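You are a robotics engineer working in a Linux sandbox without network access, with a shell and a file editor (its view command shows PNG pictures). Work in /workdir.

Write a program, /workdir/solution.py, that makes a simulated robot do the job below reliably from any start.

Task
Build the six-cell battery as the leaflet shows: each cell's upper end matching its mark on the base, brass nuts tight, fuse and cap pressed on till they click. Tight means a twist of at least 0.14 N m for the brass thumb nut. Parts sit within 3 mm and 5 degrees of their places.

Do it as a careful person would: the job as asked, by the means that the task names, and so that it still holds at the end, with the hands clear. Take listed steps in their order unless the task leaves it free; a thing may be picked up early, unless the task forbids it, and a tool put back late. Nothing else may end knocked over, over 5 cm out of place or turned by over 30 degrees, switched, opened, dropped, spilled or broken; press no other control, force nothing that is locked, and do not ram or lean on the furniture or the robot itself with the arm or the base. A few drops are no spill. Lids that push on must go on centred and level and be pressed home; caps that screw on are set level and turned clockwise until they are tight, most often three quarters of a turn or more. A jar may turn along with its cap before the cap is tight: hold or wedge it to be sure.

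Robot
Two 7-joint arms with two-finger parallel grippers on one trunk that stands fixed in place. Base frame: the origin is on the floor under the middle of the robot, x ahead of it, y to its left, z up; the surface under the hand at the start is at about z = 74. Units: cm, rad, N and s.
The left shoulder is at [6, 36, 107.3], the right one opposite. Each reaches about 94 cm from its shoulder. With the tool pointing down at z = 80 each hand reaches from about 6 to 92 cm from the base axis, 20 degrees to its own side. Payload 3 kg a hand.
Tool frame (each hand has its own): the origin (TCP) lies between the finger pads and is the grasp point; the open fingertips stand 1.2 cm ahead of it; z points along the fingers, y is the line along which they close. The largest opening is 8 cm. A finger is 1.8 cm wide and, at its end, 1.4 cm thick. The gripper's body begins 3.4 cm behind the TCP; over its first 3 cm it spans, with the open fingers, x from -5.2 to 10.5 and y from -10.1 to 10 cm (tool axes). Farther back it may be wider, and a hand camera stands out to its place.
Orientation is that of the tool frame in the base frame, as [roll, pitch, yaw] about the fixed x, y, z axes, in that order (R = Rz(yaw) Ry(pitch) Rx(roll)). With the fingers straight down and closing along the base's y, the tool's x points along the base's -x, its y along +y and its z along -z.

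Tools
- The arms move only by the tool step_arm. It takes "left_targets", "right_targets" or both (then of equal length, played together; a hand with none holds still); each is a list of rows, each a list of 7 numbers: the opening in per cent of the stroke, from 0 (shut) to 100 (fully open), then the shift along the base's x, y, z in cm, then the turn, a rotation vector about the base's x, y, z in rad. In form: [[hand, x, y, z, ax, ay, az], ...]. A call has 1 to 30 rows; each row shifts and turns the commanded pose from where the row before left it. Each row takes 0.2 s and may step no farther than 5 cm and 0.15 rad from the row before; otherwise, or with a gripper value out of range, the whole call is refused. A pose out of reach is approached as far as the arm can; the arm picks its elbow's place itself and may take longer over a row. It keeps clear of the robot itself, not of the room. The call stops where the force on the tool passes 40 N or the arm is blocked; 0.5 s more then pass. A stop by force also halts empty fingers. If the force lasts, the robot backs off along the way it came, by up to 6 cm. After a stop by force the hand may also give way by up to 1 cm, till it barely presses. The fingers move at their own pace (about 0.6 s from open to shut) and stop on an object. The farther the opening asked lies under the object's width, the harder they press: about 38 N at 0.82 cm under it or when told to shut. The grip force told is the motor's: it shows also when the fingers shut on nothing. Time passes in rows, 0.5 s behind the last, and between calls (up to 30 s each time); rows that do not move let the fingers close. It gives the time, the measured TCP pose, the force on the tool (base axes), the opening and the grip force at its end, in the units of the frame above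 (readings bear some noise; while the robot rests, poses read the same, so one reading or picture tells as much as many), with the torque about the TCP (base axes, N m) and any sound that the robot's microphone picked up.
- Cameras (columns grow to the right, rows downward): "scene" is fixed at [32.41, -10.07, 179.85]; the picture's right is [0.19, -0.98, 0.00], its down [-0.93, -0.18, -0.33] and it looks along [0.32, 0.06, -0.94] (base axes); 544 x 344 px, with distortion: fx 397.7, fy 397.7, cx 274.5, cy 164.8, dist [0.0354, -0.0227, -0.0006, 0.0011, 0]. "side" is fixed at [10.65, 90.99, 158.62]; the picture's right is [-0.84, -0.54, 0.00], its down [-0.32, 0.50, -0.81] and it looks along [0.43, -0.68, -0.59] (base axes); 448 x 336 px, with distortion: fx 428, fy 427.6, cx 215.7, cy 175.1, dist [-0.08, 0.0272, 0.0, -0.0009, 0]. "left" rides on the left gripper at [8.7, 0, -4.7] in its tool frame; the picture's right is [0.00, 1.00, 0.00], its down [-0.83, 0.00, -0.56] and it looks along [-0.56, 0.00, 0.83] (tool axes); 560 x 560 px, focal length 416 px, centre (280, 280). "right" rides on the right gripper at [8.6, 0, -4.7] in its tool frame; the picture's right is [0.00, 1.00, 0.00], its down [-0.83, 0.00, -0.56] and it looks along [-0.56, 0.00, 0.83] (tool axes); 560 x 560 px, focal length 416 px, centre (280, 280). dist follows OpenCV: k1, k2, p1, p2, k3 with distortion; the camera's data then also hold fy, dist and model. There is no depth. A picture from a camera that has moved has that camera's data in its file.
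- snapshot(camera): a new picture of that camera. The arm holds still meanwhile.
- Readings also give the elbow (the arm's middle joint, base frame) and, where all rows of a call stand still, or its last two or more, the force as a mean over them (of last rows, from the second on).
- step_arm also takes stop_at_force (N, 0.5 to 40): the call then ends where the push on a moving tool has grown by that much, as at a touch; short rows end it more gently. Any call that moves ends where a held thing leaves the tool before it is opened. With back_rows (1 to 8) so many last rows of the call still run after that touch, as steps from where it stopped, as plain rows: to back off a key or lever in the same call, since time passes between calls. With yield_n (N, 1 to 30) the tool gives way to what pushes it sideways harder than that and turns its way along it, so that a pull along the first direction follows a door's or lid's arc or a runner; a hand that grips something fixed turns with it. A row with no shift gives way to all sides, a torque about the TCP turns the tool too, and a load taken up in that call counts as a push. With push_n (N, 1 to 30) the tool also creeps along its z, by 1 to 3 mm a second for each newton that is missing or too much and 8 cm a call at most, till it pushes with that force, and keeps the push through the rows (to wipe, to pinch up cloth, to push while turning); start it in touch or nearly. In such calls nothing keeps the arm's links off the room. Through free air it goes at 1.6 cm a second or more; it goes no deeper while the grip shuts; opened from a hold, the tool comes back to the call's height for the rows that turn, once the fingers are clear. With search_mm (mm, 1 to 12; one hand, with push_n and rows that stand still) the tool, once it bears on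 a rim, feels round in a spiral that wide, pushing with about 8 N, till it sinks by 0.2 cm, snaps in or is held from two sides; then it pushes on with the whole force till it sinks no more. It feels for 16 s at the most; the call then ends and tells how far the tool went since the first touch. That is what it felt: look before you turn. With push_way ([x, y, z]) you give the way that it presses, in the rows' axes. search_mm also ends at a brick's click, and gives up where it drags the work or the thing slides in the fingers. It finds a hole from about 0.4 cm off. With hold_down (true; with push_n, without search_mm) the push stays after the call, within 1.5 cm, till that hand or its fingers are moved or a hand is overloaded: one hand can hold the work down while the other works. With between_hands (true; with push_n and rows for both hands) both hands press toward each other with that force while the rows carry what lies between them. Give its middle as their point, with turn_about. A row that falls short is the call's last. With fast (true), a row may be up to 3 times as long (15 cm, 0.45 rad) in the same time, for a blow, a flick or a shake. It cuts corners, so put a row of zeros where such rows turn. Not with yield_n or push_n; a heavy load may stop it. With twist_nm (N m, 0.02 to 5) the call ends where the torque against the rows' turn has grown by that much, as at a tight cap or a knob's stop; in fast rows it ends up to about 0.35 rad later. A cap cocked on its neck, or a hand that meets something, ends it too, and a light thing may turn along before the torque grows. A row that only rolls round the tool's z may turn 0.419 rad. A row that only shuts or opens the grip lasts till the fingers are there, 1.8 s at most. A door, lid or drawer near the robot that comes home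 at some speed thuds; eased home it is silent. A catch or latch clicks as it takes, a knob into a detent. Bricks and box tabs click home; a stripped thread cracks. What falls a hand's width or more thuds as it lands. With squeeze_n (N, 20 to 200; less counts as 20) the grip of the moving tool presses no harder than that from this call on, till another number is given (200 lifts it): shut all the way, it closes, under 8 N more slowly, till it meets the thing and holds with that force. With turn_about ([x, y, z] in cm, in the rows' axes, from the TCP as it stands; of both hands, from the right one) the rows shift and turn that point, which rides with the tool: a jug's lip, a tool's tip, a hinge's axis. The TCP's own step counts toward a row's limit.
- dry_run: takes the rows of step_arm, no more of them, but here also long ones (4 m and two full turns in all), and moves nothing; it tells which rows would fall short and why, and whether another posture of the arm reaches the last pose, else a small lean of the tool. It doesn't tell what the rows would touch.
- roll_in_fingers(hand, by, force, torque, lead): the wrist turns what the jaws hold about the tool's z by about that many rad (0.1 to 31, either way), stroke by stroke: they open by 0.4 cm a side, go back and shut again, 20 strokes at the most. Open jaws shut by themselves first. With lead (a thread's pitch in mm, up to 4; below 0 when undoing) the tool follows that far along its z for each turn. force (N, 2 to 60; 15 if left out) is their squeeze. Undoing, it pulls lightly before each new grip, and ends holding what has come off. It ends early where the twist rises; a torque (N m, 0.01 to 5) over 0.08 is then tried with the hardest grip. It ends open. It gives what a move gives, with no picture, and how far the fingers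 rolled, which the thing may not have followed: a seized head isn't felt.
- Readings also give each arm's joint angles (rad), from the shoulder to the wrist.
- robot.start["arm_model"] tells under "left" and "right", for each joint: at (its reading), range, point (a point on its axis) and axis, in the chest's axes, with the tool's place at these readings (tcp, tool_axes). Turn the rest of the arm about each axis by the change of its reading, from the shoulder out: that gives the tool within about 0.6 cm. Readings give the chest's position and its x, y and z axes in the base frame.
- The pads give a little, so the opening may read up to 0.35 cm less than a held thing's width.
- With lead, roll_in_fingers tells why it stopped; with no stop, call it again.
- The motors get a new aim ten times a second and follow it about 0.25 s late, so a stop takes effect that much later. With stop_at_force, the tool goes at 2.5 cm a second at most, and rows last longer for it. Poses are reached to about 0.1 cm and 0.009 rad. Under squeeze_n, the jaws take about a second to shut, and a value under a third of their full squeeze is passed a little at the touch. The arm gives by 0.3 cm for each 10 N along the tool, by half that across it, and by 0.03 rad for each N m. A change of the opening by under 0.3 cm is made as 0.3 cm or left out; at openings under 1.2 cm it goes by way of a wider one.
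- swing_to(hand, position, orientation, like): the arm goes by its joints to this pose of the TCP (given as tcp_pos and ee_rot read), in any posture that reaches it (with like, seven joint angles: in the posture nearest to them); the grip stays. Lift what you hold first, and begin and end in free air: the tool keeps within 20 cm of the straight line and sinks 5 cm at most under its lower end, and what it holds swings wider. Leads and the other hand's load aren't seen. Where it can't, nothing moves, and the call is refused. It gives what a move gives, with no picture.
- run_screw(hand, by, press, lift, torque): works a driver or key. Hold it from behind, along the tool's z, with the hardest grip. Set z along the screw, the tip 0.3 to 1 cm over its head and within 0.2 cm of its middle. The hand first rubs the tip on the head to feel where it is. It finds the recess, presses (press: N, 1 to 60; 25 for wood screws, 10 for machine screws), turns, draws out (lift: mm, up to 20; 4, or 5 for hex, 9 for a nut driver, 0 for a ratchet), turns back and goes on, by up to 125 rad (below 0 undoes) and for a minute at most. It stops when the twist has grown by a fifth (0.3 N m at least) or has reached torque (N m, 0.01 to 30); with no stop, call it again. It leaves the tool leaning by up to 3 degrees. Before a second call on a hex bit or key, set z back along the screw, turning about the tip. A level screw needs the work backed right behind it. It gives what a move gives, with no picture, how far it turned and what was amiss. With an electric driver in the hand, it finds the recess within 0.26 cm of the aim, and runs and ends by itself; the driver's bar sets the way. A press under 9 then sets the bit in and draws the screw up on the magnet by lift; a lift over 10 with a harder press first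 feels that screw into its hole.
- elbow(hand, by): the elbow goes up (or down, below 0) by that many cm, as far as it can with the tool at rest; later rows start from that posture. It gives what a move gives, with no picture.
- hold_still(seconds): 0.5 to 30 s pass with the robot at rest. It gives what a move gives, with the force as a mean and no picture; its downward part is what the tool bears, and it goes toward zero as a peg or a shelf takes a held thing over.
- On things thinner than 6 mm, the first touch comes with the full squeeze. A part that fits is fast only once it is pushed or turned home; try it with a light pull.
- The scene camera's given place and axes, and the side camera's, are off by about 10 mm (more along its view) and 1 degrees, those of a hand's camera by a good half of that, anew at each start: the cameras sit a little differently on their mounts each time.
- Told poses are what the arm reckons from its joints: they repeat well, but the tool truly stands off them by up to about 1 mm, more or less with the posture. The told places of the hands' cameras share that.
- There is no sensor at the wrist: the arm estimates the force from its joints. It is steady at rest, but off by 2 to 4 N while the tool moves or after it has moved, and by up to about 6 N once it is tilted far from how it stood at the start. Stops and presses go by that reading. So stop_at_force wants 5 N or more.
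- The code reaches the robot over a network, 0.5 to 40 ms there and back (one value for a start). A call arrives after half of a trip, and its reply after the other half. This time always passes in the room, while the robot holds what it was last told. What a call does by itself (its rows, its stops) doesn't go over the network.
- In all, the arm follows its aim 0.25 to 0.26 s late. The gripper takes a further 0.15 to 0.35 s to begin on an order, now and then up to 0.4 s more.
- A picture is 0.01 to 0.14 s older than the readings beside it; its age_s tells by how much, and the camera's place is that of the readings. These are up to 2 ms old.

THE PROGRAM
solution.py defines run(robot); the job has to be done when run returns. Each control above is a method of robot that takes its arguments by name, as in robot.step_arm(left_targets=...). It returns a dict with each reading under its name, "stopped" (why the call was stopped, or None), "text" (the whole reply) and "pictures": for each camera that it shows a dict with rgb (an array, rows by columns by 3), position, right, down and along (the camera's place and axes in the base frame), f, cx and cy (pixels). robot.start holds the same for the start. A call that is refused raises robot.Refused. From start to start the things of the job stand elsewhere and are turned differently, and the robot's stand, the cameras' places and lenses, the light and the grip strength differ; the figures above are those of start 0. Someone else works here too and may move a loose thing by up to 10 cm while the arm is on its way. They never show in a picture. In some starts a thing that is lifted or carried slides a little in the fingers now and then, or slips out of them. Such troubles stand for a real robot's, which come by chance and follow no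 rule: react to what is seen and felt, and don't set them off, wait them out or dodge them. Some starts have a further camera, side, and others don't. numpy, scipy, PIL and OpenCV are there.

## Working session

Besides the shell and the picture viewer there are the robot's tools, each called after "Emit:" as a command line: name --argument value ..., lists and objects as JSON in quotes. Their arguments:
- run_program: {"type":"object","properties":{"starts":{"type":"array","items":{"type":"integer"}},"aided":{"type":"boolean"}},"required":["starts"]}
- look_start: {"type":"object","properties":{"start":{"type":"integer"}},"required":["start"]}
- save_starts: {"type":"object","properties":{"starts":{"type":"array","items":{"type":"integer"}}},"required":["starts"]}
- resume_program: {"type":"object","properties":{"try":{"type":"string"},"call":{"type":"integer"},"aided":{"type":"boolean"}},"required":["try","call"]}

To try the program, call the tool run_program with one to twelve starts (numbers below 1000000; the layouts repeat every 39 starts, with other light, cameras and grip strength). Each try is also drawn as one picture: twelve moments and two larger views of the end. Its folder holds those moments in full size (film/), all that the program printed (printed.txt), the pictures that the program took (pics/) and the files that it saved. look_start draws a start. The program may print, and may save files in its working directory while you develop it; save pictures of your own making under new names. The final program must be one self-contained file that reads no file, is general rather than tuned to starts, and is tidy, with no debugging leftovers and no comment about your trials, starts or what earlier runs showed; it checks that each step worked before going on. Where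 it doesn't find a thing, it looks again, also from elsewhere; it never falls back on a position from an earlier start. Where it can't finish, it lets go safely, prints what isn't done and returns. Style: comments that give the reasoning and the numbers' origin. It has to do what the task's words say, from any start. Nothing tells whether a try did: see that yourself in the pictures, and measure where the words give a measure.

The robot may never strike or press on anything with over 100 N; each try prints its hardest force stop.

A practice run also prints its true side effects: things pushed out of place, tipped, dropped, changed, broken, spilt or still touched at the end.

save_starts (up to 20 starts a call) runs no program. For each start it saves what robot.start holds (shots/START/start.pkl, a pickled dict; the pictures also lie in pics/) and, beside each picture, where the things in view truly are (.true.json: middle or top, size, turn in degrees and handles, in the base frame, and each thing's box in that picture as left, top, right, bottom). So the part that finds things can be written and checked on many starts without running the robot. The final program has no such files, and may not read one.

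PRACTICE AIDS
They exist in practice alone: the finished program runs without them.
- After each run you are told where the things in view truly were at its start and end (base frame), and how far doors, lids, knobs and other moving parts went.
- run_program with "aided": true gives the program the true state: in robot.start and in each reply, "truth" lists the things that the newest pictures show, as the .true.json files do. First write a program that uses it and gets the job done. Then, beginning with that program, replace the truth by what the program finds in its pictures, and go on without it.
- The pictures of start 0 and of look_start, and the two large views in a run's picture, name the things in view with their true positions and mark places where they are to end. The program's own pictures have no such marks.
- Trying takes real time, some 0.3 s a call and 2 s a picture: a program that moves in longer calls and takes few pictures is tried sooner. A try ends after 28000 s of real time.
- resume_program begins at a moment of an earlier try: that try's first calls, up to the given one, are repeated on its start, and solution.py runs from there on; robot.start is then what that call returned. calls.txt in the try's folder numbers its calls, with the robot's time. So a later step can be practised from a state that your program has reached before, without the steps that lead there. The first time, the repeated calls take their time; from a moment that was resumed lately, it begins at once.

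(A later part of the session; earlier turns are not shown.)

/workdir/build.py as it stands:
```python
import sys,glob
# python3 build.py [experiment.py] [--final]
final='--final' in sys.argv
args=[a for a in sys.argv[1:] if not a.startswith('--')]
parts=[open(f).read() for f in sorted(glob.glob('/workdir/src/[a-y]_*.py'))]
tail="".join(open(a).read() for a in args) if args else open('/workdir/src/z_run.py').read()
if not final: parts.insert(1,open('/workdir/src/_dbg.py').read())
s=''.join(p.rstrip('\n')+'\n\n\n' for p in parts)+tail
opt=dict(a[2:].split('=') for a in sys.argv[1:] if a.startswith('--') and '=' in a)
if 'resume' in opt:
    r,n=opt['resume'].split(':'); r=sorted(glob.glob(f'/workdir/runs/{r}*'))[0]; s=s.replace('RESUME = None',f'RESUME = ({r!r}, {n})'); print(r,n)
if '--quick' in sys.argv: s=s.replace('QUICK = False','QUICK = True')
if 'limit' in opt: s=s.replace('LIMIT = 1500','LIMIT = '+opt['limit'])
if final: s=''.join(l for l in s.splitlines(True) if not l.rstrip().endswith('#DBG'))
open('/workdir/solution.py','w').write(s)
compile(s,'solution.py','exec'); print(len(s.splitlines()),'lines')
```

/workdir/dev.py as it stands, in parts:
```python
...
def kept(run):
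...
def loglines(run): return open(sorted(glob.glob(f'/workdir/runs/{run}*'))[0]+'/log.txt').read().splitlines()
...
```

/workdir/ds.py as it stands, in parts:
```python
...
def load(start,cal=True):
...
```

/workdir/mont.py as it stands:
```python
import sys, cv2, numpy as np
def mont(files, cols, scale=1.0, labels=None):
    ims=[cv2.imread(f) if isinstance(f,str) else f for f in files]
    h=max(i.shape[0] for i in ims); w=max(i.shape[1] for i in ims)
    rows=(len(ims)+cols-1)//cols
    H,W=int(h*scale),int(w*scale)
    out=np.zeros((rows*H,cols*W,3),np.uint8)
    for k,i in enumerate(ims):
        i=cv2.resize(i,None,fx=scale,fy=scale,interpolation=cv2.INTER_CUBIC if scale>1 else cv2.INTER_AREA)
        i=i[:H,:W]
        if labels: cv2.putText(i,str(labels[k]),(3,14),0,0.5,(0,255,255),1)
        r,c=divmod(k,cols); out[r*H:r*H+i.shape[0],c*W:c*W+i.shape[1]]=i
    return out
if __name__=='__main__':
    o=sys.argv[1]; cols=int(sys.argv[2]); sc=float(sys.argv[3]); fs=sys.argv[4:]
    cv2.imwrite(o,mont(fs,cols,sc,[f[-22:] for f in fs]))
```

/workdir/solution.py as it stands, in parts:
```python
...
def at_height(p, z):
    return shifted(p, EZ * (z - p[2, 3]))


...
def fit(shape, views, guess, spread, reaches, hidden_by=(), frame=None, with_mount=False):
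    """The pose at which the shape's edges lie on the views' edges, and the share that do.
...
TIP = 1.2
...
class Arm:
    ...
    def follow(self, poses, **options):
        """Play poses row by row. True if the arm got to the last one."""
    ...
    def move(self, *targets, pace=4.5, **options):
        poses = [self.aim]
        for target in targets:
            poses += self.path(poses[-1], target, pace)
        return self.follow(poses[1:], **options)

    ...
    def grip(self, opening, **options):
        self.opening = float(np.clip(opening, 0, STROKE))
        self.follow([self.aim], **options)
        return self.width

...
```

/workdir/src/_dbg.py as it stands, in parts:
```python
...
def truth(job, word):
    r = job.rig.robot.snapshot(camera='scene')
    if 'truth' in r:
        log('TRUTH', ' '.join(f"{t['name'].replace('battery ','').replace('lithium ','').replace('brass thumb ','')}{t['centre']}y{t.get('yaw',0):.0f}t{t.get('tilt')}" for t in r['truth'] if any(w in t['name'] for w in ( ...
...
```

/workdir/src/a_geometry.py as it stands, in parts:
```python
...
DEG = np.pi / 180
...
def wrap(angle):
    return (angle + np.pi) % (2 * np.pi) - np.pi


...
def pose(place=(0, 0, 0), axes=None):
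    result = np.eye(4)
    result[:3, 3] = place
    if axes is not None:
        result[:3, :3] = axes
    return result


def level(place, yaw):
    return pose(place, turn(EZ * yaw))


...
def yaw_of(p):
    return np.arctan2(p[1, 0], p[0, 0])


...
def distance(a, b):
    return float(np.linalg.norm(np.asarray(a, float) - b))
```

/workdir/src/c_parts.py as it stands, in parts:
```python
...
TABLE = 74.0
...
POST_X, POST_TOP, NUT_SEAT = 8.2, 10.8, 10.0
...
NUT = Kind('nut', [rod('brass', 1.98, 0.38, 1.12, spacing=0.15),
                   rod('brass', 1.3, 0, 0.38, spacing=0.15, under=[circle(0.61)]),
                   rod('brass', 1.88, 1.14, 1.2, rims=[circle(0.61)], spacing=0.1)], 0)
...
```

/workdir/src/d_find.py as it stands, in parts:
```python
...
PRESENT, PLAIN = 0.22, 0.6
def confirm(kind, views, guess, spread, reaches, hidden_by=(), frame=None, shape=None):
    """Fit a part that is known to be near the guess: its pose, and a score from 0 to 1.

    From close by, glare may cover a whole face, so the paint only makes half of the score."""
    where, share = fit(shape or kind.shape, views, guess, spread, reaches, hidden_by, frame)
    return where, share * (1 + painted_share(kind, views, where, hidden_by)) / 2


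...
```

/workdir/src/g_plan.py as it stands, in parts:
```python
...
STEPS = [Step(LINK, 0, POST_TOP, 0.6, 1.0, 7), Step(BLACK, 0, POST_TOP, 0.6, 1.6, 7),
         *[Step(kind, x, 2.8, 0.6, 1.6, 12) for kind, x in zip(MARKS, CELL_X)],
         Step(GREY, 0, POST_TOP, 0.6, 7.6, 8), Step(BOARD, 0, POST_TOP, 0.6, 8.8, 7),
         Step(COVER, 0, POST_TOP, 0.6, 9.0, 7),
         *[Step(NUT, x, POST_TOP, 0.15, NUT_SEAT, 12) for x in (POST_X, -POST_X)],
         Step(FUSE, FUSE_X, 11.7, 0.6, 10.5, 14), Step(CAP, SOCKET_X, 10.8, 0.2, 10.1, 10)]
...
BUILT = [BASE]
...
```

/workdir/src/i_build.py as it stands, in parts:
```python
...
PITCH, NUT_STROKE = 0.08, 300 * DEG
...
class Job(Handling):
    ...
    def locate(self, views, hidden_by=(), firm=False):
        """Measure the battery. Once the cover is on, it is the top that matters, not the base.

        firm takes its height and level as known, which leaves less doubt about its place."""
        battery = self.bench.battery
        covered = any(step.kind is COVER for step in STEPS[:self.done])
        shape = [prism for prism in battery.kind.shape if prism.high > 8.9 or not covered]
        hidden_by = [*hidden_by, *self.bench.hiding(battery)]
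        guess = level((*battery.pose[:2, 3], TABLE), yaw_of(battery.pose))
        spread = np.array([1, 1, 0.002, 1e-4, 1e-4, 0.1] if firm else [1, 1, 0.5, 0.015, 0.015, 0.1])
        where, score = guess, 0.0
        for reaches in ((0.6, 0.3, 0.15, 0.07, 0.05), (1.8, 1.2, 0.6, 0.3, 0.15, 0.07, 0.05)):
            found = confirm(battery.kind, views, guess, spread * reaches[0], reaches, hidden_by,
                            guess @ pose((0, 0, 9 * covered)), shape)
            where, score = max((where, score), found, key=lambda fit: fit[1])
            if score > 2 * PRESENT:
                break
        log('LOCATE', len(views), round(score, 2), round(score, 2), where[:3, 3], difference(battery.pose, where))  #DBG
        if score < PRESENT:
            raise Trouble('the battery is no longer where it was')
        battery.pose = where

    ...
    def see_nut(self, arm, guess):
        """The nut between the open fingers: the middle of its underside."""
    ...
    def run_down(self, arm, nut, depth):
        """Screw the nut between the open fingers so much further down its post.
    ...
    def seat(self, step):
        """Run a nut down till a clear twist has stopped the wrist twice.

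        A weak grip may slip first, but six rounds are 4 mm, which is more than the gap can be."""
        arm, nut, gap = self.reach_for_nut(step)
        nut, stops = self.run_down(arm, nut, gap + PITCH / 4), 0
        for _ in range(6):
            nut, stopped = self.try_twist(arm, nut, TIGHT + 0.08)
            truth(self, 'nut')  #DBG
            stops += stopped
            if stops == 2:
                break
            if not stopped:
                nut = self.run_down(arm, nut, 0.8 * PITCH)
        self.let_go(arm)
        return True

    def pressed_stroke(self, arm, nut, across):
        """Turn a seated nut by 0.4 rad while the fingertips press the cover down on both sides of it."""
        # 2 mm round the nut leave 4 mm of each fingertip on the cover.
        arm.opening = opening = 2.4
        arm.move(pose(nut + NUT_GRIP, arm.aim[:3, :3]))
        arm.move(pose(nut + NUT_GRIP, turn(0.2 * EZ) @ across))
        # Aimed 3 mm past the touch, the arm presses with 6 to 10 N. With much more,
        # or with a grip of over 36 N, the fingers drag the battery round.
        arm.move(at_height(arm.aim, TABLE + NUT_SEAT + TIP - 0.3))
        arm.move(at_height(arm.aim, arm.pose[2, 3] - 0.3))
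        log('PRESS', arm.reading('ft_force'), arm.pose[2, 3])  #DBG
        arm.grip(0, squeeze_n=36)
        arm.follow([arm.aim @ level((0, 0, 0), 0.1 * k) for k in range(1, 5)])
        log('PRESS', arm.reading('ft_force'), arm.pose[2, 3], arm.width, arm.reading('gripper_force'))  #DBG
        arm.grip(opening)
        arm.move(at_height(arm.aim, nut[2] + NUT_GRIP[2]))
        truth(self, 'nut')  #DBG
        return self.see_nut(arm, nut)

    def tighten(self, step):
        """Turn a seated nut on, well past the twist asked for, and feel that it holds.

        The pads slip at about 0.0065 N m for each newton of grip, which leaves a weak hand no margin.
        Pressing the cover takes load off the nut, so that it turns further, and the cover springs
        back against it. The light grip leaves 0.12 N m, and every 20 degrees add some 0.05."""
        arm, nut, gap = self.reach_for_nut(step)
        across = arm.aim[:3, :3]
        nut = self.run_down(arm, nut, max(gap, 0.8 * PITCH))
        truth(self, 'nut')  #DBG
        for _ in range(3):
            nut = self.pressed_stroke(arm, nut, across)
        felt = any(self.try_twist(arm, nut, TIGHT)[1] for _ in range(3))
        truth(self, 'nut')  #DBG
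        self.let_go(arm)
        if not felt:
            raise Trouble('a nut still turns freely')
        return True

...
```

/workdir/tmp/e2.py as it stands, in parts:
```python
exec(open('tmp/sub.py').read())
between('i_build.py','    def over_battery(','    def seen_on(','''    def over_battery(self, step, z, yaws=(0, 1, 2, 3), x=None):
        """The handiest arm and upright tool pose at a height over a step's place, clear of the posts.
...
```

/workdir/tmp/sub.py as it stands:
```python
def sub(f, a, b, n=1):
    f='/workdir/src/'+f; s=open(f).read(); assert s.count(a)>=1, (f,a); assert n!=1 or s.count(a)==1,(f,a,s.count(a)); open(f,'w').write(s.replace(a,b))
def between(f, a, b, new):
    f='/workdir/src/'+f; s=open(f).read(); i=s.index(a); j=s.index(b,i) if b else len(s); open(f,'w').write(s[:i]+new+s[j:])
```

```bash
cd /workdir && cat tmp/v.py; sed -n 1,40p tlying2.py; ls runs/056_start220/pics | head -5; ls runs/056_start220/pics | wc -l; cat src/b_vision.py
```

```text
from dev import *
run=sys.argv[1]; t0,t1=float(sys.argv[2]),float(sys.argv[3]); V=kept(run); ks=pics_between(run,t0,t1)
sc=float(sys.argv[4]) if len(sys.argv)>4 else 0.7
cv2.imwrite('pics/a.png',mont([V[k].rgb[:,:,::-1].copy() for k in ks],4,sc,[str(k) for k in ks]))
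from dev import *
import time
src=open('tplan.py').read(); exec(src[src.index('class FakeRobot'):src.index('def room_of')])
def bench_of(run,n):
    d=sorted(glob.glob(f'/workdir/runs/{run}*'))[0]
    s=pickle.load(open(f'{d}/state{n}.pkl','rb')); arms=fake_arms(); b=Bench(arms)
    b.battery,b.loose=_unpack(s['battery']),[_unpack(t) for t in s['loose']]
    b.room=Room.__new__(Room); b.room.__dict__=pickle.load(open(f"{d}/{s['room']}",'rb'))['room']; return b
exec(open('src/_dbg.py').read().replace("def log(*a):","def log_(*a):"))
if __name__=='__main__':
  for run,mid,ax in (('035_start57',[70.47,-37.45,75.05],[-.921,.39,0]),('035_start61',[78.77,-33.25,75.05],[.871,-.492,0])):
    n=[l.split()[2] for l in loglines(run) if 'STATE' in l][-1]; b=bench_of(run,n)
    lie=PLUS.lie(pose(axes=turn(np.pi/2*EY)))
    p=Part(PLUS,level((*mid[:2],74),np.arctan2(ax[1],ax[0]))@lie); b.loose.append(p); print(p.middle,p.pose[:3,2])
    t=time.time(); K=b.picks(p,b.relief(p),False); print([(round(c,1),a.side,round(lean_of(g.tool)/DEG),round(lean_of(inverse(g.held))/DEG),g.width.round(1)) for c,a,g in K[:8]],time.time()-t)
    c,a,g=b.next_pick(STEPS[4],[p]); print(c,g.part.kind.name)
    for lie,tool in restings(PLUS,g.held,3.3): print(tilt_of(lie)/DEG,lean_of(tool)/DEG,tool[:3,3],apply(tool,HAND)[:,2].min(), tilt_of(tool@g.held)/DEG)
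    a.load,a.held=p,g.held; b.loose.remove(p); a.rig.readings={a.side+'_width':2.05}; t=time.time()
    s=b.staging_spot(a,STEPS[4]); print(s[0],s[1][:3,3],s[1][:3,2],a.wrist(s[1]),time.time()-t)
  for kind in (NUT,CAP,FUSE):
    for r in (np.pi/2*EX,np.pi/2*EY,np.pi*EX):
        p=Part(kind,level((55,0,74),0.3)@kind.lie(pose(axes=turn(r)))); g=min(grasps(p,False),key=lambda g:g.cost)
        print(kind.name,r,round(g.cost,1),round(lean_of(g.tool)/DEG),round(g.width,1),[(round(tilt_of(l)/DEG),round(lean_of(t)/DEG),round(tilt_of(t@g.held)/DEG)) for l,t in restings(kind,g.held,g.opening)])
  for kind in KIT:
    for pitch in (0,23,-39):
        g=Grasp(Part(kind,pose(74*EZ)),HOLDS[kind][0],pitch*DEG,np.zeros(2))
        print(kind.name,pitch,[(round(tilt_of(l)/DEG),round(lean_of(t)/DEG),round(tilt_of(t@g.held)/DEG)) for l,t in restings(kind,g.held,g.opening)],end='; ')
    print()
unpack=_unpack
def state_after(run,k):
    hit=False
    for l in loglines(run):
        w=l.split()
        if len(w)>2 and w[1]=='picture' and int(w[2])==k: hit=True
        if len(w)>2 and w[1]=='STATE' and hit: return w[2]
def state_before(run,k):
    last=None
    for l in loglines(run):
        w=l.split()
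        if len(w)>2 and w[1]=='STATE': last=w[2]
000_left.json
000_left.png
000_right.json
000_right.png
000_scene.json
618
# ---------------------------------------------------------------------------
# Pictures and colours
# ---------------------------------------------------------------------------

# Each paint: hue (degrees, middle and half width), range of saturation and range of
# brightness, all after dividing by the table top's colour as the same camera sees it.
PAINTS = {
    'orange': ((23, 8), (0.58, 1.1), (0.25, 9)),
    'red': ((0, 11), (0.48, 1.1), (0.15, 9)),
    'brass': ((41, 12), (0.52, 1.1), (0.20, 9)),
    'green': ((133, 27), (0.28, 1.1), (0.12, 9)),
    'blue': ((220, 12), (0.42, 1.1), (0.18, 9)),
    'purple': ((272, 18), (0.28, 1.1), (0.18, 9)),
    'wood': ((37, 11), (0.22, 0.60), (0.20, 9)),
    'black': (None, (-1, 0.40), (-1, 0.42)),
    'grey': ((220, 40), (0.05, 0.22), (0.50, 9)),
    'neutral': (None, (-1, 0.045), (0.50, 9)),
    'metal': (None, (-1, 0.25), (0.30, 9)),
    'table': (None, (-1, 0.12), (0.62, 1.4)),
}


def ramp(value, low, high, soft):
    """1 well inside low..high, 0 well outside, one half on the limits."""
    return np.clip(np.minimum(value - low, high - value) / soft + 0.5, 0, 1)


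def likeness(colours, paint):
    """How much balanced colours (an array of rows x columns x 3) look like a paint."""
    hue, saturation, value = np.moveaxis(cv2.cvtColor(colours, cv2.COLOR_RGB2HSV), -1, 0)
    hues, saturations, values = PAINTS[paint]
    result = ramp(saturation, *saturations, 0.06) * ramp(value, *values, 0.1)
    if hues:
        result *= ramp((hue - hues[0] + 180) % 360 - 180, -hues[1], hues[1], 5)
    return result


# A hand camera's usual told pose in its tool's frame, from the readings.
CAMERA = pose((8.572, 0, -4.748), turn(-0.5975 * EY) @ turn(np.pi / 2 * EZ))


def table_colour(images):
    """The commonest bright colour: the table top, which fills most of any view from above."""
    pixels = np.log(np.concatenate([rgb[::8, ::8].reshape(-1, 3) for rgb in images]) + 1.0)
    bright = pixels[pixels.mean(1) > np.percentile(pixels.mean(1), 40)]
    colour = np.median(bright, axis=0)
    for _ in range(4):
        colour = np.median(bright[np.ptp(bright - colour, axis=1) < 0.15], axis=0)
    return np.exp(colour).astype(np.float32)


class Camera:
    """What is learnt about a hand camera: its told pose on the tool, the error of that, its idea of white."""

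    def __init__(self):
        self.seat, self.mount = CAMERA, np.eye(4)
        self.white = np.full(3, 160, np.float32)
        self.calibrated = False


class View:
    """A hand camera's picture, its told pose, and its pose after the mount's correction."""

    def __init__(self, picture, camera, solids=()):
        axes = np.column_stack([picture[k] for k in ('right', 'down', 'along')])
        self.told = pose(picture['position'], Rotation.from_matrix(axes).as_matrix())
        self.camera = camera
        self.f = picture['f']
        # The told centre counts from the picture's corner, arrays from the first pixel's middle.
        self.centre = np.array([picture['cx'], picture['cy']]) - 0.5
        self.rgb = picture['rgb']
        self.size = np.array(self.rgb.shape[1::-1])
        self.solids = list(solids)

    @property
    def tool(self):
        return self.told @ inverse(self.camera.seat)

    @property
    def pose(self):
        return self.told @ self.camera.mount

    def project(self, points):
        local = apply(inverse(self.pose), points)
        return self.centre + self.f * local[..., :2] / np.maximum(local[..., 2:], 1e-3)

    def ray(self, pixels):
        xy = (np.asarray(pixels, float) - self.centre) / self.f
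        return unit(np.concatenate([xy, np.ones_like(xy[..., :1])], -1) @ self.pose[:3, :3].T)

    def inside(self, pixels, margin=2):
        return np.all((pixels > margin) & (pixels < self.size - 1 - margin), axis=-1)

    def colours(self, pixels):
        """Balanced colours at an array (rows x columns x 2) of pixel places."""
        return cv2.remap(self.rgb, pixels.astype(np.float32), None, cv2.INTER_LINEAR,
                         borderMode=cv2.BORDER_REPLICATE) / self.camera.white

    def sees(self, points, solids=()):
        """Which points lie in the picture with no finger, nor any of solids, in front."""
        free = self.inside(self.project(points))
        for solid in [*self.solids, *solids]:
            free &= ~blocks(solid, points, self.pose[:3, 3])
        return free


# ---------------------------------------------------------------------------
# Shapes: every part is a few upright prisms, with rims (holes, prints) on top or underneath
# ---------------------------------------------------------------------------

def outline(length, width, radius=0.0, at=(0, 0), spacing=0.25):
    """Points round a rectangle with rounded corners, and the outward normals there."""
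    points, normals = [], []
    half = np.array([length, width]) / 2 - radius
    for k, corner in enumerate([(1, 1), (-1, 1), (-1, -1), (1, -1)]):
        count = max(int(radius * np.pi / 2 / spacing), 3) if radius else 0
        for angle in (k + (np.arange(count) + 0.5) / max(count, 1)) * np.pi / 2:
            normal = np.array([np.cos(angle), np.sin(angle)])
            points.append(half * corner + radius * normal)
            normals.append(normal)
        normal = np.round([-np.sin(k * np.pi / 2), np.cos(k * np.pi / 2)])
        along = np.array([-normal[1], normal[0]])
        span = 2 * half[k % 2]
        count = max(int(span / spacing), 2) if span > 1e-6 else 0
        for s in (np.arange(count) + 0.5) / max(count, 1) * span:
            points.append(half * corner + radius * normal + s * along)
            normals.append(normal)
    return np.array(points) + at, np.array(normals)


def circle(diameter, at=(0, 0)):
    return outline(diameter, diameter, diameter / 2, at, spacing=min(0.2, diameter / 6))


class Prism:
    def __init__(self, paint, length, width, low, high, radius=0.0, at=(0, 0), rims=(),
                 spacing=0.25, under=()):
        self.paint, self.low, self.high, self.radius = paint, low, high, radius
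        self.rims, self.under = rims, under
        self.points, self.normals = outline(length, width, radius, at, spacing)
        self.spacing = spacing
        self.corners = at + np.array([(1, 1), (-1, 1), (-1, -1), (1, -1)]) * (
            np.array([length, width]) / 2 - radius)
        # For hiding what is behind it, eight sides are near enough to any outline.
        sides = np.array([(np.cos(a), np.sin(a), 0) for a in np.arange(8) * np.pi / 4])
        self.planes = np.vstack([sides, EZ, -EZ])
        self.offsets = np.r_[(self.corners @ sides[:, :2].T).max(0) + radius, high, -low]

    def moved(self, x, z):
        other = copy.copy(self)
        other.low, other.high = self.low + z, self.high + z
        other.points, other.corners = self.points + (x, 0), self.corners + (x, 0)
        other.rims, other.under = [(points + (x, 0), normals) for points, normals in self.rims], ()
        other.offsets = self.offsets + self.planes @ (x, 0, z)
        return other

    def faces(self, spacing):
        """Rows of (point, outward normal) all over the prism, but not within any rim."""
        def within(xy, points, normals, margin):
            return np.all(xy @ normals.T < np.sum(points * normals, axis=1) + margin, axis=1)

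        def spread(low, high):
            count = int((high - low) / spacing) + 1
            return low + (np.arange(count) + 0.5) / count * (high - low)

        grid = np.array(list(itertools.product(*map(spread, self.points.min(0), self.points.max(0)))))
        rows = []
        for z, up, rims in ((self.high, 1, self.rims), (self.low, -1, self.under)):
            xy = grid[within(grid, self.points, self.normals, -0.05)]
            for rim in rims:
                xy = xy[~within(xy, *rim, 0.1)]
            rows.append(np.c_[xy, np.tile([z, 0, 0, up], (len(xy), 1))])
        side = np.c_[self.points, self.normals][::max(int(spacing / self.spacing), 1)]
        rows += [np.insert(side, (2, 4), (z, 0), axis=1) for z in spread(self.low, self.high)]
        return np.vstack(rows)

    def solid(self, where, margin=0.0):
        planes = self.planes @ where[:3, :3].T
        return planes, self.offsets + planes @ where[:3, 3] + margin

    def edges(self, eye):
        """Rows of (point, tangent, way into the painted face, 1 if on the silhouette)."""
        rows = []

        def add(xy, z, normals, inward, outer):
            n = np.c_[normals, np.zeros(len(xy))]
            rows.append(np.c_[xy, np.full(len(xy), z), np.cross(EZ, n), inward(n),
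                              np.broadcast_to(outer, len(xy))])

        facing = np.sum(self.normals * (eye[:2] - self.points), axis=1) > 0
        for z, out, rims in ((self.high, 1, self.rims), (self.low, -1, self.under)):
            if (eye[2] - z) * out > 0:
                add(self.points, z, self.normals, lambda n: -n, ~facing)
                for points, normals in rims:
                    add(points, z, normals, lambda n: n, 0)
            else:
                add(self.points[facing], z, self.normals[facing], lambda n: 0 * n - out * EZ, 1)
        # The two upright lines where the sides turn away from the eye.
        way = self.corners - eye[:2]
        reach = np.linalg.norm(way, axis=1)
        heights = np.arange(self.low + 0.15, self.high - 0.1, 0.25)
        if reach.min() > self.radius + 0.3 and len(heights) > 2 and facing.any():
            ahead = np.arctan2(*way.mean(0)[::-1])
            bearing = wrap(np.arctan2(way[:, 1], way[:, 0]) - ahead)
            for side in (1, -1):
                grazing = side * bearing + np.arcsin(self.radius / reach)
                k = grazing.argmax()
                angle = ahead + side * (grazing[k] + np.pi / 2)
                normal = np.array([np.cos(angle), np.sin(angle), 0])
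                foot = self.corners[k] + self.radius * normal[:2]
                rows.append(np.array([[*foot, z, *EZ, *-normal, 1] for z in heights]))
        return np.vstack(rows)


def rod(paint, diameter, low, high, at=(0, 0), rims=(), spacing=0.2, under=()):
    return Prism(paint, diameter, diameter, low, high, diameter / 2, at, rims, spacing, under)


def blocks(solid, points, eye):
    """Which of the sight lines from points to the eye pass through a convex solid."""
    planes, offsets = solid
    room = offsets - points @ planes.T
    rate = (eye - points) @ planes.T
    when = room / np.where(np.abs(rate) < 1e-9, 1e-9, rate)
    enter = np.where(rate < -1e-9, when, 0).max(-1)
    leave = np.where(rate >= -1e-9, when, 1).min(-1)
    return np.maximum(enter, 0) < np.minimum(leave, 1)


# ---------------------------------------------------------------------------
# Fitting a shape's edges to pictures
# ---------------------------------------------------------------------------

def find_edges(view, shape, where, reach, hidden_by=()):
    """Search reach cm to both sides of each visible edge point for the edge in the picture.

    Returns rows of (point in the shape's frame, pixel found, normal in the picture,
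    weight, offset from the expected pixel)."""
    eye = apply(inverse(where), view.pose[:3, 3])
    own = [prism.solid(where, -0.04) for prism in shape]
    found = [np.zeros((0, 9))]
    for k, prism in enumerate(shape):
        if prism.paint is None:
            continue
        edges = prism.edges(eye)
        edges = edges[view.sees(apply(where, edges[:, :3]), [*own[:k], *own[k + 1:], *hidden_by])]
        if not len(edges):
            continue
        pixel, ahead, inner = (view.project(apply(where, edges[:, :3] + 0.01 * step))
                               for step in (0, edges[:, 3:6], edges[:, 6:9]))
        tangent = unit(ahead - pixel)
        normal = np.c_[tangent[:, 1], -tangent[:, 0]]
        normal *= -np.sign(np.sum(normal * (inner - pixel), axis=1, keepdims=True))
        scale = view.f / np.linalg.norm(edges[:, :3] - eye, axis=1).mean()
        span = max(reach * scale, 2.0)
        # Half-pixel steps along the normal; three lines side by side lessen the grain.
        steps = np.arange(-int(2 * span) - 6, int(2 * span) + 7) / 2
        lines = (pixel[:, None, None] + normal[:, None, None] * steps[:, None, None]
                 + tangent[:, None, None] * np.array([-1, 0, 1])[:, None])
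        profile = view.colours(lines.reshape(len(pixel), -1, 2))
        profile = profile.reshape(len(pixel), -1, 3, 3).mean(2)
        painted = cv2.blur(likeness(profile, prism.paint), (3, 1))
        # The square root lets an edge between two dark colours count as well.
        soft = cv2.GaussianBlur(np.sqrt(profile + 0.02), (5, 1), 1.0)
        slope = np.linalg.norm(soft[:, 7:-5] - soft[:, 5:-7], axis=2)
        within, beyond = painted[:, 2:-10], painted[:, 10:-2]
        score = (np.sqrt(slope) * (0.1 + within) * (1 - 0.8 * beyond * edges[:, 9:])
                 * np.exp(-0.5 * (steps[6:-6] / span) ** 2))
        peak = (slope[:, 1:-1] >= slope[:, :-2]) & (slope[:, 1:-1] >= slope[:, 2:])
        best = (score[:, 1:-1] * peak).argmax(1) + 1
        row = np.arange(len(best))
        before, top, after = (slope[row, best + i] for i in (-1, 0, 1))
        offset = steps[6 + best] + np.clip(
            0.25 * (after - before) / np.maximum(2 * top - before - after, 1e-6), -0.5, 0.5)
        # Sheen can wash the paint out, so a sharp edge counts for something without it.
        weight = (np.clip((top - 0.012) / 0.06, 0, 1) * (0.3 + 0.7 * within[row, best])
                  * peak[row, best - 1])
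        pixel = pixel + normal * offset[:, None]
        found.append(np.c_[edges[:, :3], pixel, normal, weight * view.inside(pixel), offset])
    return np.vstack(found)


def edge_equations(view, where, found):
    """Misses in pixels, and their derivatives by a nudge of the shape and of the camera."""
    to_camera = inverse(view.pose) @ where
    local = apply(to_camera, found[:, :3])
    flat = local[:, :2] / local[:, 2:]
    normal = found[:, 5:7]
    miss = np.sum((view.centre + view.f * flat - found[:, 3:5]) * normal, axis=1)
    by_point = view.f / local[:, 2:] * np.c_[normal, -np.sum(normal * flat, axis=1)]
    in_shape = by_point @ to_camera[:3, :3]
    return (miss, np.c_[in_shape, np.cross(found[:, :3], in_shape)],
            -np.c_[by_point, np.cross(local, by_point)])


def fit(shape, views, guess, spread, reaches, hidden_by=(), frame=None, with_mount=False):
    """The pose at which the shape's edges lie on the views' edges, and the share that do.

    spread tells how far the guess may be off along and about the axes of frame (or its own).
    with_mount also corrects the camera's mount, which all the views share."""
    where, camera = guess, views[0].camera
    seen_from = np.eye(4) if frame is None else inverse(frame) @ guess
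    carry = np.eye(12)
    carry[:3, :3] = carry[3:6, 3:6] = seen_from[:3, :3]
    carry[:3, 3:6] = np.cross(seen_from[:3, 3], seen_from[:3, :3].T).T
    free = 12 if with_mount else 6
    # The mount is told to be off by some 6 mm, more along its view, and 0.6 degrees.
    prior = ((carry.T / np.r_[spread, 0.6, 0.6, 1.0, [0.012] * 3] ** 2) @ carry)[:free, :free]
    for reach in reaches:
        found = [find_edges(view, shape, where, reach, hidden_by) for view in views]
        for _ in range(4):
            parts = [edge_equations(view, where, f) for view, f in zip(views, found)]
            miss, by_shape, by_camera = (np.concatenate(p) for p in zip(*parts))
            weight = np.concatenate(found)[:, 7]
            if weight.sum() < 5:
                return guess, 0.0
            # Cauchy weights, as wide as the better half of the misses.
            width = max(np.median(np.abs(miss[weight > 0.5 * weight.max()])) * 1.5, 0.4)
            weight = weight / (width ** 2 + miss ** 2) / 4
            slopes = np.c_[by_shape, by_camera][:, :free]
            off = np.r_[difference(guess, where), difference(np.eye(4), camera.mount)][:free]
            step = -np.linalg.solve((slopes.T * weight) @ slopes + prior, slopes.T @ (weight * miss) + prior @ off)
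            where = nudged(where, step[:6])
            if with_mount:
                camera.mount = nudged(camera.mount, step[6:])
    # An edge counts within a pixel, or from close by within the 0.4 mm that the shapes are good to.
    near = np.abs(miss) < np.maximum(0.04 * np.linalg.norm(by_shape[:, :3], axis=1), 1.0)
    return where, float(np.mean(near & (np.concatenate(found)[:, 7] > 0.25)))
```

```bash
cd /workdir && cat dev.py; grep -n "def confirm" -A22 src/d_find.py; grep -n "PRESENT\b.*=\|PLAIN" src/d_find.py | head -3; grep -n "def painted_share" -A22 src/*.py
```

```text
import glob,pickle,json,sys,os
exec("".join(open(f).read() for f in sorted(glob.glob("/workdir/src/[a-y]_*.py"))))
QUICK=False
def log(*a): pass
from mont import mont
np.set_printoptions(precision=3,suppress=True,linewidth=160)
def draw(view,shape,where,scale=2,reach=None,crop=True,hidden=(),img=None):
    im=cv2.resize(view.rgb[:,:,::-1],None,fx=scale,fy=scale,interpolation=cv2.INTER_CUBIC) if img is None else img
    f=find_edges(view,shape,where,reach or 0.05,hidden)
    px=view.project(apply(where,f[:,:3]))
    for p,r in zip(px,f):
        ok=r[7]>0.25 and abs(r[8])<1
        cv2.circle(im,tuple(np.round(((p+0.5)*scale-0.5)*16).astype(int)),12,(0,255,0) if ok else (255,0,255),-1,cv2.LINE_AA,4)
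    if crop and len(px):
        lo=np.maximum((px.min(0)-15)*scale,0).astype(int); hi=((px.max(0)+15)*scale).astype(int)
        im=im[lo[1]:hi[1],lo[0]:hi[0]]
    return im
def rectify(view,where,z,xr,yr,res=0.01):
    xs=np.arange(xr[0],xr[1],res); ys=np.arange(yr[1],yr[0],-res)
    X,Y=np.meshgrid(xs,ys); P=np.stack([X,Y,0*X+z],-1)
    px=view.project(apply(where,P)).astype(np.float32)
    return cv2.remap(view.rgb[:,:,::-1].copy(),px,None,cv2.INTER_CUBIC)
def grid(im,xr,yr,res,step=1.0):
    im=im.copy()
    for x in np.arange(np.ceil(xr[0]/step)*step,xr[1],step):
        c=int(round((x-xr[0])/res)); im[::4,min(c,im.shape[1]-1)]=(255,255,0); cv2.putText(im,f'{x:g}',(c+2,10),0,0.35,(255,255,0),1)
    for y in np.arange(np.ceil(yr[0]/step)*step,yr[1],step):
        r=int(round((yr[1]-y)/res)); im[min(r,im.shape[0]-1),::4]=(255,255,0); cv2.putText(im,f'{y:g}',(2,r-2),0,0.35,(255,255,0),1)
    return im
def loadpic(path):
    d=json.load(open(path+'.json')); d['rgb']=cv2.imread(path+'.png')[:,:,::-1].copy(); return d
def tune(make,par,views,guess,spread,rng=0.12,rounds=2,keys=None,hidden=()):
    par=dict(par); w,q=fit(make(**par),views,guess,spread,hidden_by=hidden)
    for it in range(rounds):
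        for k in keys or par:
            vals=par[k]+np.linspace(-rng,rng,13)/(1+it); cs=[]
            for v in vals:
                if v<0 and k.startswith('r'): cs.append(9); continue
                sh=make(**{**par,k:v})
                w2,_=fit(sh,views,w,spread,(0.08,),hidden_by=hidden)
                f=np.vstack([find_edges(V,sh,w2,0.05,hidden) for V in views])
                cs.append(np.sum(f[:,7]*np.minimum(np.abs(f[:,8]),1.5))/f[:,7].sum())
            par[k]=float(vals[np.argmin(cs)])
            w,q=fit(make(**par),views,w,spread,(0.1,0.05),hidden_by=hidden)
    print({k:round(v,3) for k,v in par.items()},'q',round(q,2),'cost',round(min(cs),3),w[:3,3],rotvec_of(w[:3,:3])/DEG)
    return par,w
def kept(run):
    d=sorted(glob.glob(f'/workdir/runs/{run}*'))[0]
    K=pickle.load(open(d+'/kept.pkl','rb'))
    fs=sorted([f for f in glob.glob(d+'/pics/*_left.png')+glob.glob(d+'/pics/*_right.png')],key=lambda f:int(os.path.basename(f).split('_')[0]))
    fs=fs[-len(K):]; V=[]; cams={'left':Camera(),'right':Camera()}
    for k,f in zip(K,fs):
        p=dict(k['pic'],rgb=cv2.imread(f)[:,:,::-1].copy())
        cams[k['side']].mount=k['mount']; cams[k['side']].seat=k.get('seat',CAMERA); cams[k['side']].white=k.get('white',cams[k['side']].white)
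        v=View(p,cams[k['side']],finger_solids(k['tool'],k['width'])); v.side=k['side']; v.width=k['width']; v.file=f; V.append(v)
    return V
def loglines(run): return open(sorted(glob.glob(f'/workdir/runs/{run}*'))[0]+'/log.txt').read().splitlines()
def pics_between(run,t0,t1):
    return [int(l.split()[2]) for l in loglines(run) if len(l.split())>2 and l.split()[1]=='picture' and t0<float(l.split()[0])<t1]
def pics_before(run,pattern):
    import re
    out=[];last=None
    for l in loglines(run):
        w=l.split()
        if len(w)>2 and w[1]=='picture': last=int(w[2])
        elif re.search(pattern,l): out.append((last,l))
    return out
92:def confirm(kind, views, guess, spread, reaches, hidden_by=(), frame=None, shape=None):
93-    """Fit a part that is known to be near the guess: its pose, and a score from 0 to 1.
94-
95-    From close by, glare may cover a whole face, so the paint only makes half of the score."""
96-    where, share = fit(shape or kind.shape, views, guess, spread, reaches, hidden_by, frame)
97-    return where, share * (1 + painted_share(kind, views, where, hidden_by)) / 2
98-
99-
100-def best_views(kind, views, where, hidden_by=(), count=5):
101-    """The views that show a part largest and whole."""
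102-    points = apply(where, kind.surface[::len(kind.surface) // 30])
103-    merit = [view.sees(points, hidden_by).mean() ** 2 / distance(view.pose[:3, 3], where[:3, 3]) for view in views]
104-    return [views[k] for k in np.argsort(merit)[::-1][:count] if merit[k] > 0.2 * max(merit)]
105-
106-
107-def starting_poses(kind, guess):
108-    """Where to start a fit: flat, as guessed, a shelf higher or lower, turned, or leaning on some edge."""
109-    flat = kind.flat(guess)
110-    guesses = [guess] if tilt_of(kind.rest_frame(guess)) < 0.02 else [guess, flat][::1 if kind.long else -1]
111-    guesses += [shifted(flat, EZ * z) for z in (-0.6, 0.6) if kind.rest_frame(flat)[2, 3] + z > TABLE - 0.4]
112-    if kind in (LINK, BLACK, GREY, BOARD, COVER):
113-        guesses += [kind.turned(flat, EX * roll) for roll in (0.3, -0.3, 0.6, -0.6)]
114-    if kind in CELLS and toppled(guess):
89:PRESENT, PLAIN = 0.22, 0.6
src/d_find.py:70:def painted_share(kind, views, where, hidden_by=()):
src/d_find.py-71-    """How much of the part's surface shows its own paint, if the part is there."""
src/d_find.py-72-    shares = [np.zeros(1)]
src/d_find.py-73-    solids = [prism.solid(where, -0.04) for prism in kind.shape]
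src/d_find.py-74-    for k, faces in enumerate(kind.faces):
src/d_find.py-75-        faces = faces[::len(kind.surface) // 400 + 1]
src/d_find.py-76-        points, normals = apply(where, faces[:, :3]), faces[:, 3:] @ where[:3, :3].T
src/d_find.py-77-        for view in views:
src/d_find.py-78-            seen = points[np.sum(unit(view.pose[:3, 3] - points) * normals, axis=1) > 0.3]
src/d_find.py-79-            seen = seen[view.sees(seen, [*solids[:k], *solids[k + 1:], *hidden_by])]
src/d_find.py-80-            if len(seen):
src/d_find.py-81-                colours, paint = view.colours(view.project(seen)[None]), kind.shape[k].paint
src/d_find.py-82-                # Warm light cancels the grey's blue tinge; but the table is neutral too, so that counts less.
src/d_find.py-83-                neutral = 0.7 * likeness(colours, 'neutral') if paint == 'grey' else 0
src/d_find.py-84-                shares.append(np.maximum(likeness(colours, paint), neutral)[0])
src/d_find.py-85-    return float(np.concatenate(shares).mean())
src/d_find.py-86-
src/d_find.py-87-
src/d_find.py-88-# Scores of confirm: bare table gets under 0.15, a part that is plainly in view over 0.6.
src/d_find.py-89-PRESENT, PLAIN = 0.22, 0.6
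src/d_find.py-90-
src/d_find.py-91-
src/d_find.py-92-def confirm(kind, views, guess, spread, reaches, hidden_by=(), frame=None, shape=None):
```

```bash
cd /workdir && cat > tmp/tloc.py <<'EOF'
from dev import *
import time
kind=BUILT[13]; shape=[p for p in kind.shape if p.high>8.9]
print([s.kind.name for s in STEPS[:13]][-3:], [s.x for s in STEPS if s.kind is NUT])
def old(views,guess):
    spread=np.array([1,1,0.5,0.015,0.015,0.1]); where,score=guess,0.0
    for reaches in ((0.6, 0.3, 0.15, 0.07, 0.05), (1.8, 1.2, 0.6, 0.3, 0.15, 0.07, 0.05)):
        found=confirm(kind,views,guess,spread*reaches[0],reaches,[],guess@pose((0,0,9)),shape)
        where,score=max((where,score),found,key=lambda f:f[1])
        if score>2*PRESENT: break
    return where,score
def new(views,guess,ang=(4,9,15,22),enough=PLAIN):
    spread=np.array([1,1,0.5,0.015,0.015,0.1]); where,score=guess,0.0
    narrow=(0.6, 0.3, 0.15, 0.07, 0.05)
    tries=[(guess,narrow),(guess,(1.8,1.2,*narrow))]+[(guess@level((x,0,0),-a*DEG)@pose((-x,0,0)),narrow) for a in ang for x in (-8.2,8.2)]
    for start,reaches in tries:
        found=confirm(kind,views,start,spread*reaches[0],reaches,[],start@pose((0,0,9)),shape)
        where,score=max((where,score),found,key=lambda f:f[1])
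        if score>enough: break
    return where,score
for run in sys.argv[1:]:
    V=kept(run); L=loglines(run); last=None; n=0
    for i,l in enumerate(L):
        w=l.split()
        if len(w)>2 and w[1]=='picture': last=int(w[2])
        if len(w)>2 and w[1]=='STATE': st=w[2]; done=int(w[3])
        if len(w)>2 and w[1]=='LOCATE' and w[2]=='2' and done==13 and ('SEEN nut' in L[i+1] or 'TROUBLE' in L[i+1]):
            s=pickle.load(open(glob.glob(f'runs/{run}*')[0]+f'/state{st}.pkl','rb')); g=s['battery'][1]['pose']
            if 'FOUND' in ''.join(L[max(i-8,0):i]): continue
            guess=level((*g[:2,3],TABLE),yaw_of(g)); views=V[last-1:last+1]
            t=time.time(); a=old(views,guess); t1=time.time(); b=new(views,guess); t2=time.time()
            print(run[-3:],w[0],'old %.2f z%.2f yaw%.1f | new %.2f z%.2f yaw%.1f d%.2f  t%.1f %.1f'%(a[1],a[0][2,3]-74,wrap(yaw_of(a[0])-yaw_of(g))/DEG,b[1],b[0][2,3]-74,wrap(yaw_of(b[0])-yaw_of(g))/DEG,distance(b[0][:3,3],g[:3,3]),t1-t,t2-t1))
EOF
export PYTHONPATH=$PYTHONPATH:/workdir; python3 tmp/tloc.py 056_start151 056_start216 056_start220 056_start224 056_start228
```

```text
['cover', 'nut', 'nut'] [8.2, -8.2]
151 1007.8 old 0.54 z0.27 yaw0.0 | new 0.56 z0.28 yaw0.1 d0.13  t0.2 2.3
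151 1156.4 old 0.64 z0.13 yaw0.3 | new 0.64 z0.13 yaw0.3 d0.22  t0.2 0.2
151 1398.9 old 0.74 z0.10 yaw-2.7 | new 0.74 z0.10 yaw-2.7 d0.16  t0.2 0.2
151 1507.6 old 0.69 z0.16 yaw-2.3 | new 0.69 z0.16 yaw-2.3 d0.15  t0.2 0.2
151 1509.5 old 0.79 z0.11 yaw0.2 | new 0.79 z0.11 yaw0.2 d0.07  t0.2 0.2
151 1511.3 old 0.74 z0.08 yaw-0.2 | new 0.74 z0.08 yaw-0.2 d0.10  t0.2 0.2
151 1678.8 old 0.19 z0.01 yaw-0.1 | new 0.76 z0.08 yaw-13.7 d1.92  t0.6 2.0
151 1865.2 old 0.77 z0.15 yaw-2.3 | new 0.77 z0.15 yaw-2.3 d0.34  t0.2 0.2
151 1912.2 old 0.79 z0.06 yaw-0.8 | new 0.79 z0.06 yaw-0.8 d0.13  t0.2 0.2
216 1090.7 old 0.51 z0.13 yaw-0.1 | new 0.51 z0.13 yaw-0.1 d0.08  t0.3 2.5
216 1259.9 old 0.64 z-0.02 yaw-2.4 | new 0.64 z-0.02 yaw-2.4 d0.49  t0.5 0.5
216 1524.6 old 0.23 z-0.23 yaw-3.9 | new 0.73 z-0.03 yaw-8.4 d1.34  t0.6 1.5
216 1759.8 old 0.70 z0.04 yaw-1.0 | new 0.70 z0.04 yaw-1.0 d0.15  t0.2 0.2
216 1762.3 old 0.77 z0.03 yaw-0.1 | new 0.77 z0.03 yaw-0.1 d0.09  t0.2 0.2
216 1764.5 old 0.71 z0.01 yaw0.2 | new 0.71 z0.01 yaw0.2 d0.07  t0.2 0.2
216 1909.4 old 0.76 z0.03 yaw-1.1 | new 0.76 z0.03 yaw-1.1 d0.04  t0.2 0.2
216 2068.1 old 0.75 z0.04 yaw-8.5 | new 0.75 z0.04 yaw-8.5 d1.19  t0.6 0.6
216 2086.8 old 0.70 z0.05 yaw0.3 | new 0.70 z0.05 yaw0.3 d0.08  t0.2 0.2
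220 823.2 old 0.58 z0.08 yaw-0.3 | new 0.58 z0.04 yaw-0.3 d0.35  t0.2 1.8
220 933.8 old 0.61 z0.13 yaw1.5 | new 0.61 z0.13 yaw1.5 d0.14  t0.2 0.2
220 1131.6 old 0.61 z0.16 yaw-1.4 | new 0.61 z0.16 yaw-1.4 d0.30  t0.2 0.2
220 1233.3 old 0.67 z0.09 yaw0.3 | new 0.67 z0.09 yaw0.3 d0.11  t0.2 0.2
220 1237.1 old 0.72 z0.01 yaw0.0 | new 0.72 z0.01 yaw0.0 d0.07  t0.2 0.2
220 1240.8 old 0.67 z0.06 yaw0.0 | new 0.67 z0.06 yaw0.0 d0.06  t0.2 0.2
220 1451.6 old 0.47 z-0.34 yaw-2.2 | new 0.68 z0.02 yaw-1.8 d0.39  t0.2 0.4
220 1682.3 old 0.27 z-0.08 yaw-12.3 | new 0.27 z-0.08 yaw-12.3 d0.98  t0.4 1.8
220 1696.7 old 0.14 z0.17 yaw-0.3 | new 0.23 z0.16 yaw-22.3 d3.29  t0.5 2.1
224 1035.3 old 0.63 z-0.02 yaw0.3 | new 0.63 z-0.02 yaw0.3 d0.37  t0.2 0.2
224 1146.2 old 0.57 z0.11 yaw0.5 | new 0.57 z0.11 yaw0.5 d0.15  t0.2 2.3
224 1515.4 old 0.17 z-0.13 yaw-1.0 | new 0.39 z0.18 yaw-23.9 d3.31  t0.6 2.3
224 1612.9 old 0.70 z0.06 yaw-0.9 | new 0.70 z0.06 yaw-0.9 d0.29  t0.2 0.2
224 1615.1 old 0.77 z0.04 yaw-0.0 | new 0.77 z0.04 yaw-0.0 d0.06  t0.3 0.3
224 1617.0 old 0.74 z0.07 yaw-0.3 | new 0.74 z0.07 yaw-0.3 d0.08  t0.2 0.2
224 1810.1 old 0.72 z0.02 yaw-3.2 | new 0.72 z0.02 yaw-3.2 d0.38  t0.6 0.6
224 2011.6 old 0.70 z0.06 yaw-7.5 | new 0.70 z0.06 yaw-7.5 d0.76  t0.6 0.5
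224 2058.5 old 0.76 z0.07 yaw-0.4 | new 0.76 z0.07 yaw-0.4 d0.05  t0.2 0.2
228 872.5 old 0.66 z-0.00 yaw0.0 | new 0.66 z-0.00 yaw0.0 d0.74  t0.2 0.2
228 985.2 old 0.57 z0.13 yaw2.5 | new 0.62 z0.14 yaw2.6 d0.30  t0.2 0.6
228 1453.2 old 0.71 z0.02 yaw-0.6 | new 0.71 z0.02 yaw-0.6 d0.17  t0.2 0.2
228 1520.5 old 0.71 z0.05 yaw0.4 | new 0.71 z0.05 yaw0.4 d0.12  t0.2 0.2
228 1523.1 old 0.72 z0.02 yaw-0.0 | new 0.72 z0.02 yaw-0.0 d0.10  t0.2 0.2
228 1526.1 old 0.71 z0.06 yaw0.2 | new 0.71 z0.06 yaw0.2 d0.04  t0.3 0.2
228 1700.9 old 0.77 z0.02 yaw-3.7 | new 0.77 z0.02 yaw-3.7 d0.26  t0.5 0.5
228 1858.6 old 0.74 z-0.04 yaw-7.2 | new 0.74 z-0.04 yaw-7.2 d1.14  t0.5 0.5
228 1901.4 old 0.58 z0.03 yaw0.3 | new 0.58 z0.03 yaw0.3 d0.18  t0.2 2.5
```

```bash
cd /workdir && grep -n "POST_X\|POST_TOP\|NUT_SEAT" src/c_parts.py | head; cat > tmp/ed.py <<'EOF'
exec(open('tmp/sub.py').read())
sub('i_build.py','''        where, score = guess, 0.0
        for reaches in ((0.6, 0.3, 0.15, 0.07, 0.05), (1.8, 1.2, 0.6, 0.3, 0.15, 0.07, 0.05)):
            found = confirm(battery.kind, views, guess, spread * reaches[0], reaches, hidden_by,
                            guess @ pose((0, 0, 9 * covered)), shape)
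            where, score = max((where, score), found, key=lambda fit: fit[1])
            if score > 2 * PRESENT:
                break
''','''        narrow = (0.6, 0.3, 0.15, 0.07, 0.05)
        # Turning a nut may have swung the battery clockwise about that post.
        swung = [guess @ level((x, 0, 0), -angle * DEG) @ pose((-x, 0, 0))
                 for angle in (4, 9, 15) * covered for x in (-POST_X, POST_X)]
        where, score = guess, 0.0
        for start, reaches in [(guess, narrow), (guess, (1.8, 1.2, *narrow)), *[(start, narrow) for start in swung]]:
            found = confirm(battery.kind, views, start, spread * reaches[0], reaches, hidden_by,
                            start @ pose((0, 0, 9 * covered)), shape)
            where, score = max((where, score), found, key=lambda fit: fit[1])
            if score > (PLAIN if covered else 2 * PRESENT):
                break
''')
sub('i_build.py','''        """Turn a seated nut by 0.4 rad while the fingertips press the cover down on both sides of it."""
''','''        """Turn a seated nut by 0.4 rad while the fingertips press the cover down on both sides of it.

        Gives where the nut is then, and whether the press held: after a jolt the arm gives way."""
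''')
sub('i_build.py','''        arm.move(at_height(arm.aim, TABLE + NUT_SEAT + TIP - 0.3))
''','''        arm.move(at_height(arm.aim, TABLE + NUT_SEAT + TIP - 0.3), pace=0.15)
''')
sub('i_build.py','''        arm.grip(0, squeeze_n=36)
        arm.follow(''','''        arm.grip(0, squeeze_n=36)
        held = not self.rig.readings['stopped']
        arm.follow(''')
sub('i_build.py','''        truth(self, 'nut')  #DBG
        return self.see_nut(arm, nut)
''','''        truth(self, 'nut')  #DBG
        return self.see_nut(arm, nut), held
''')
sub('i_build.py','''        nut = self.run_down(arm, nut, max(gap, 0.8 * PITCH))
        truth(self, 'nut')  #DBG
        for _ in range(3):
            nut = self.pressed_stroke(arm, nut, across)
''','''        nut, strokes = self.run_down(arm, nut, max(gap, 0.8 * PITCH)), 0
        truth(self, 'nut')  #DBG
        for _ in range(5):
            nut, held = self.pressed_stroke(arm, nut, across)
            strokes += held
            if strokes == 3:
                break
''')
EOF
python3 tmp/ed.py; python3 tmp/unused.py; python3 build.py --final; awk 'length>120' solution.py
```

```text
73:POST_X, POST_TOP, NUT_SEAT = 8.2, 10.8, 10.0
77:POST_HOLES = [circle(0.56, (x, 0)) for x in (-POST_X, POST_X)]
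81:POSTS = [rod('metal', 0.5, 1.0, POST_TOP - 0.1, (x, 0)) for x in (-POST_X, POST_X)]
unused def run
2465 lines
```

```bash
cd /workdir && cp solution.py old/final_2.py && rm -rf old/src_final2 && cp -r src old/src_final2 && grep -c DBG solution.py
```

```text
0
```

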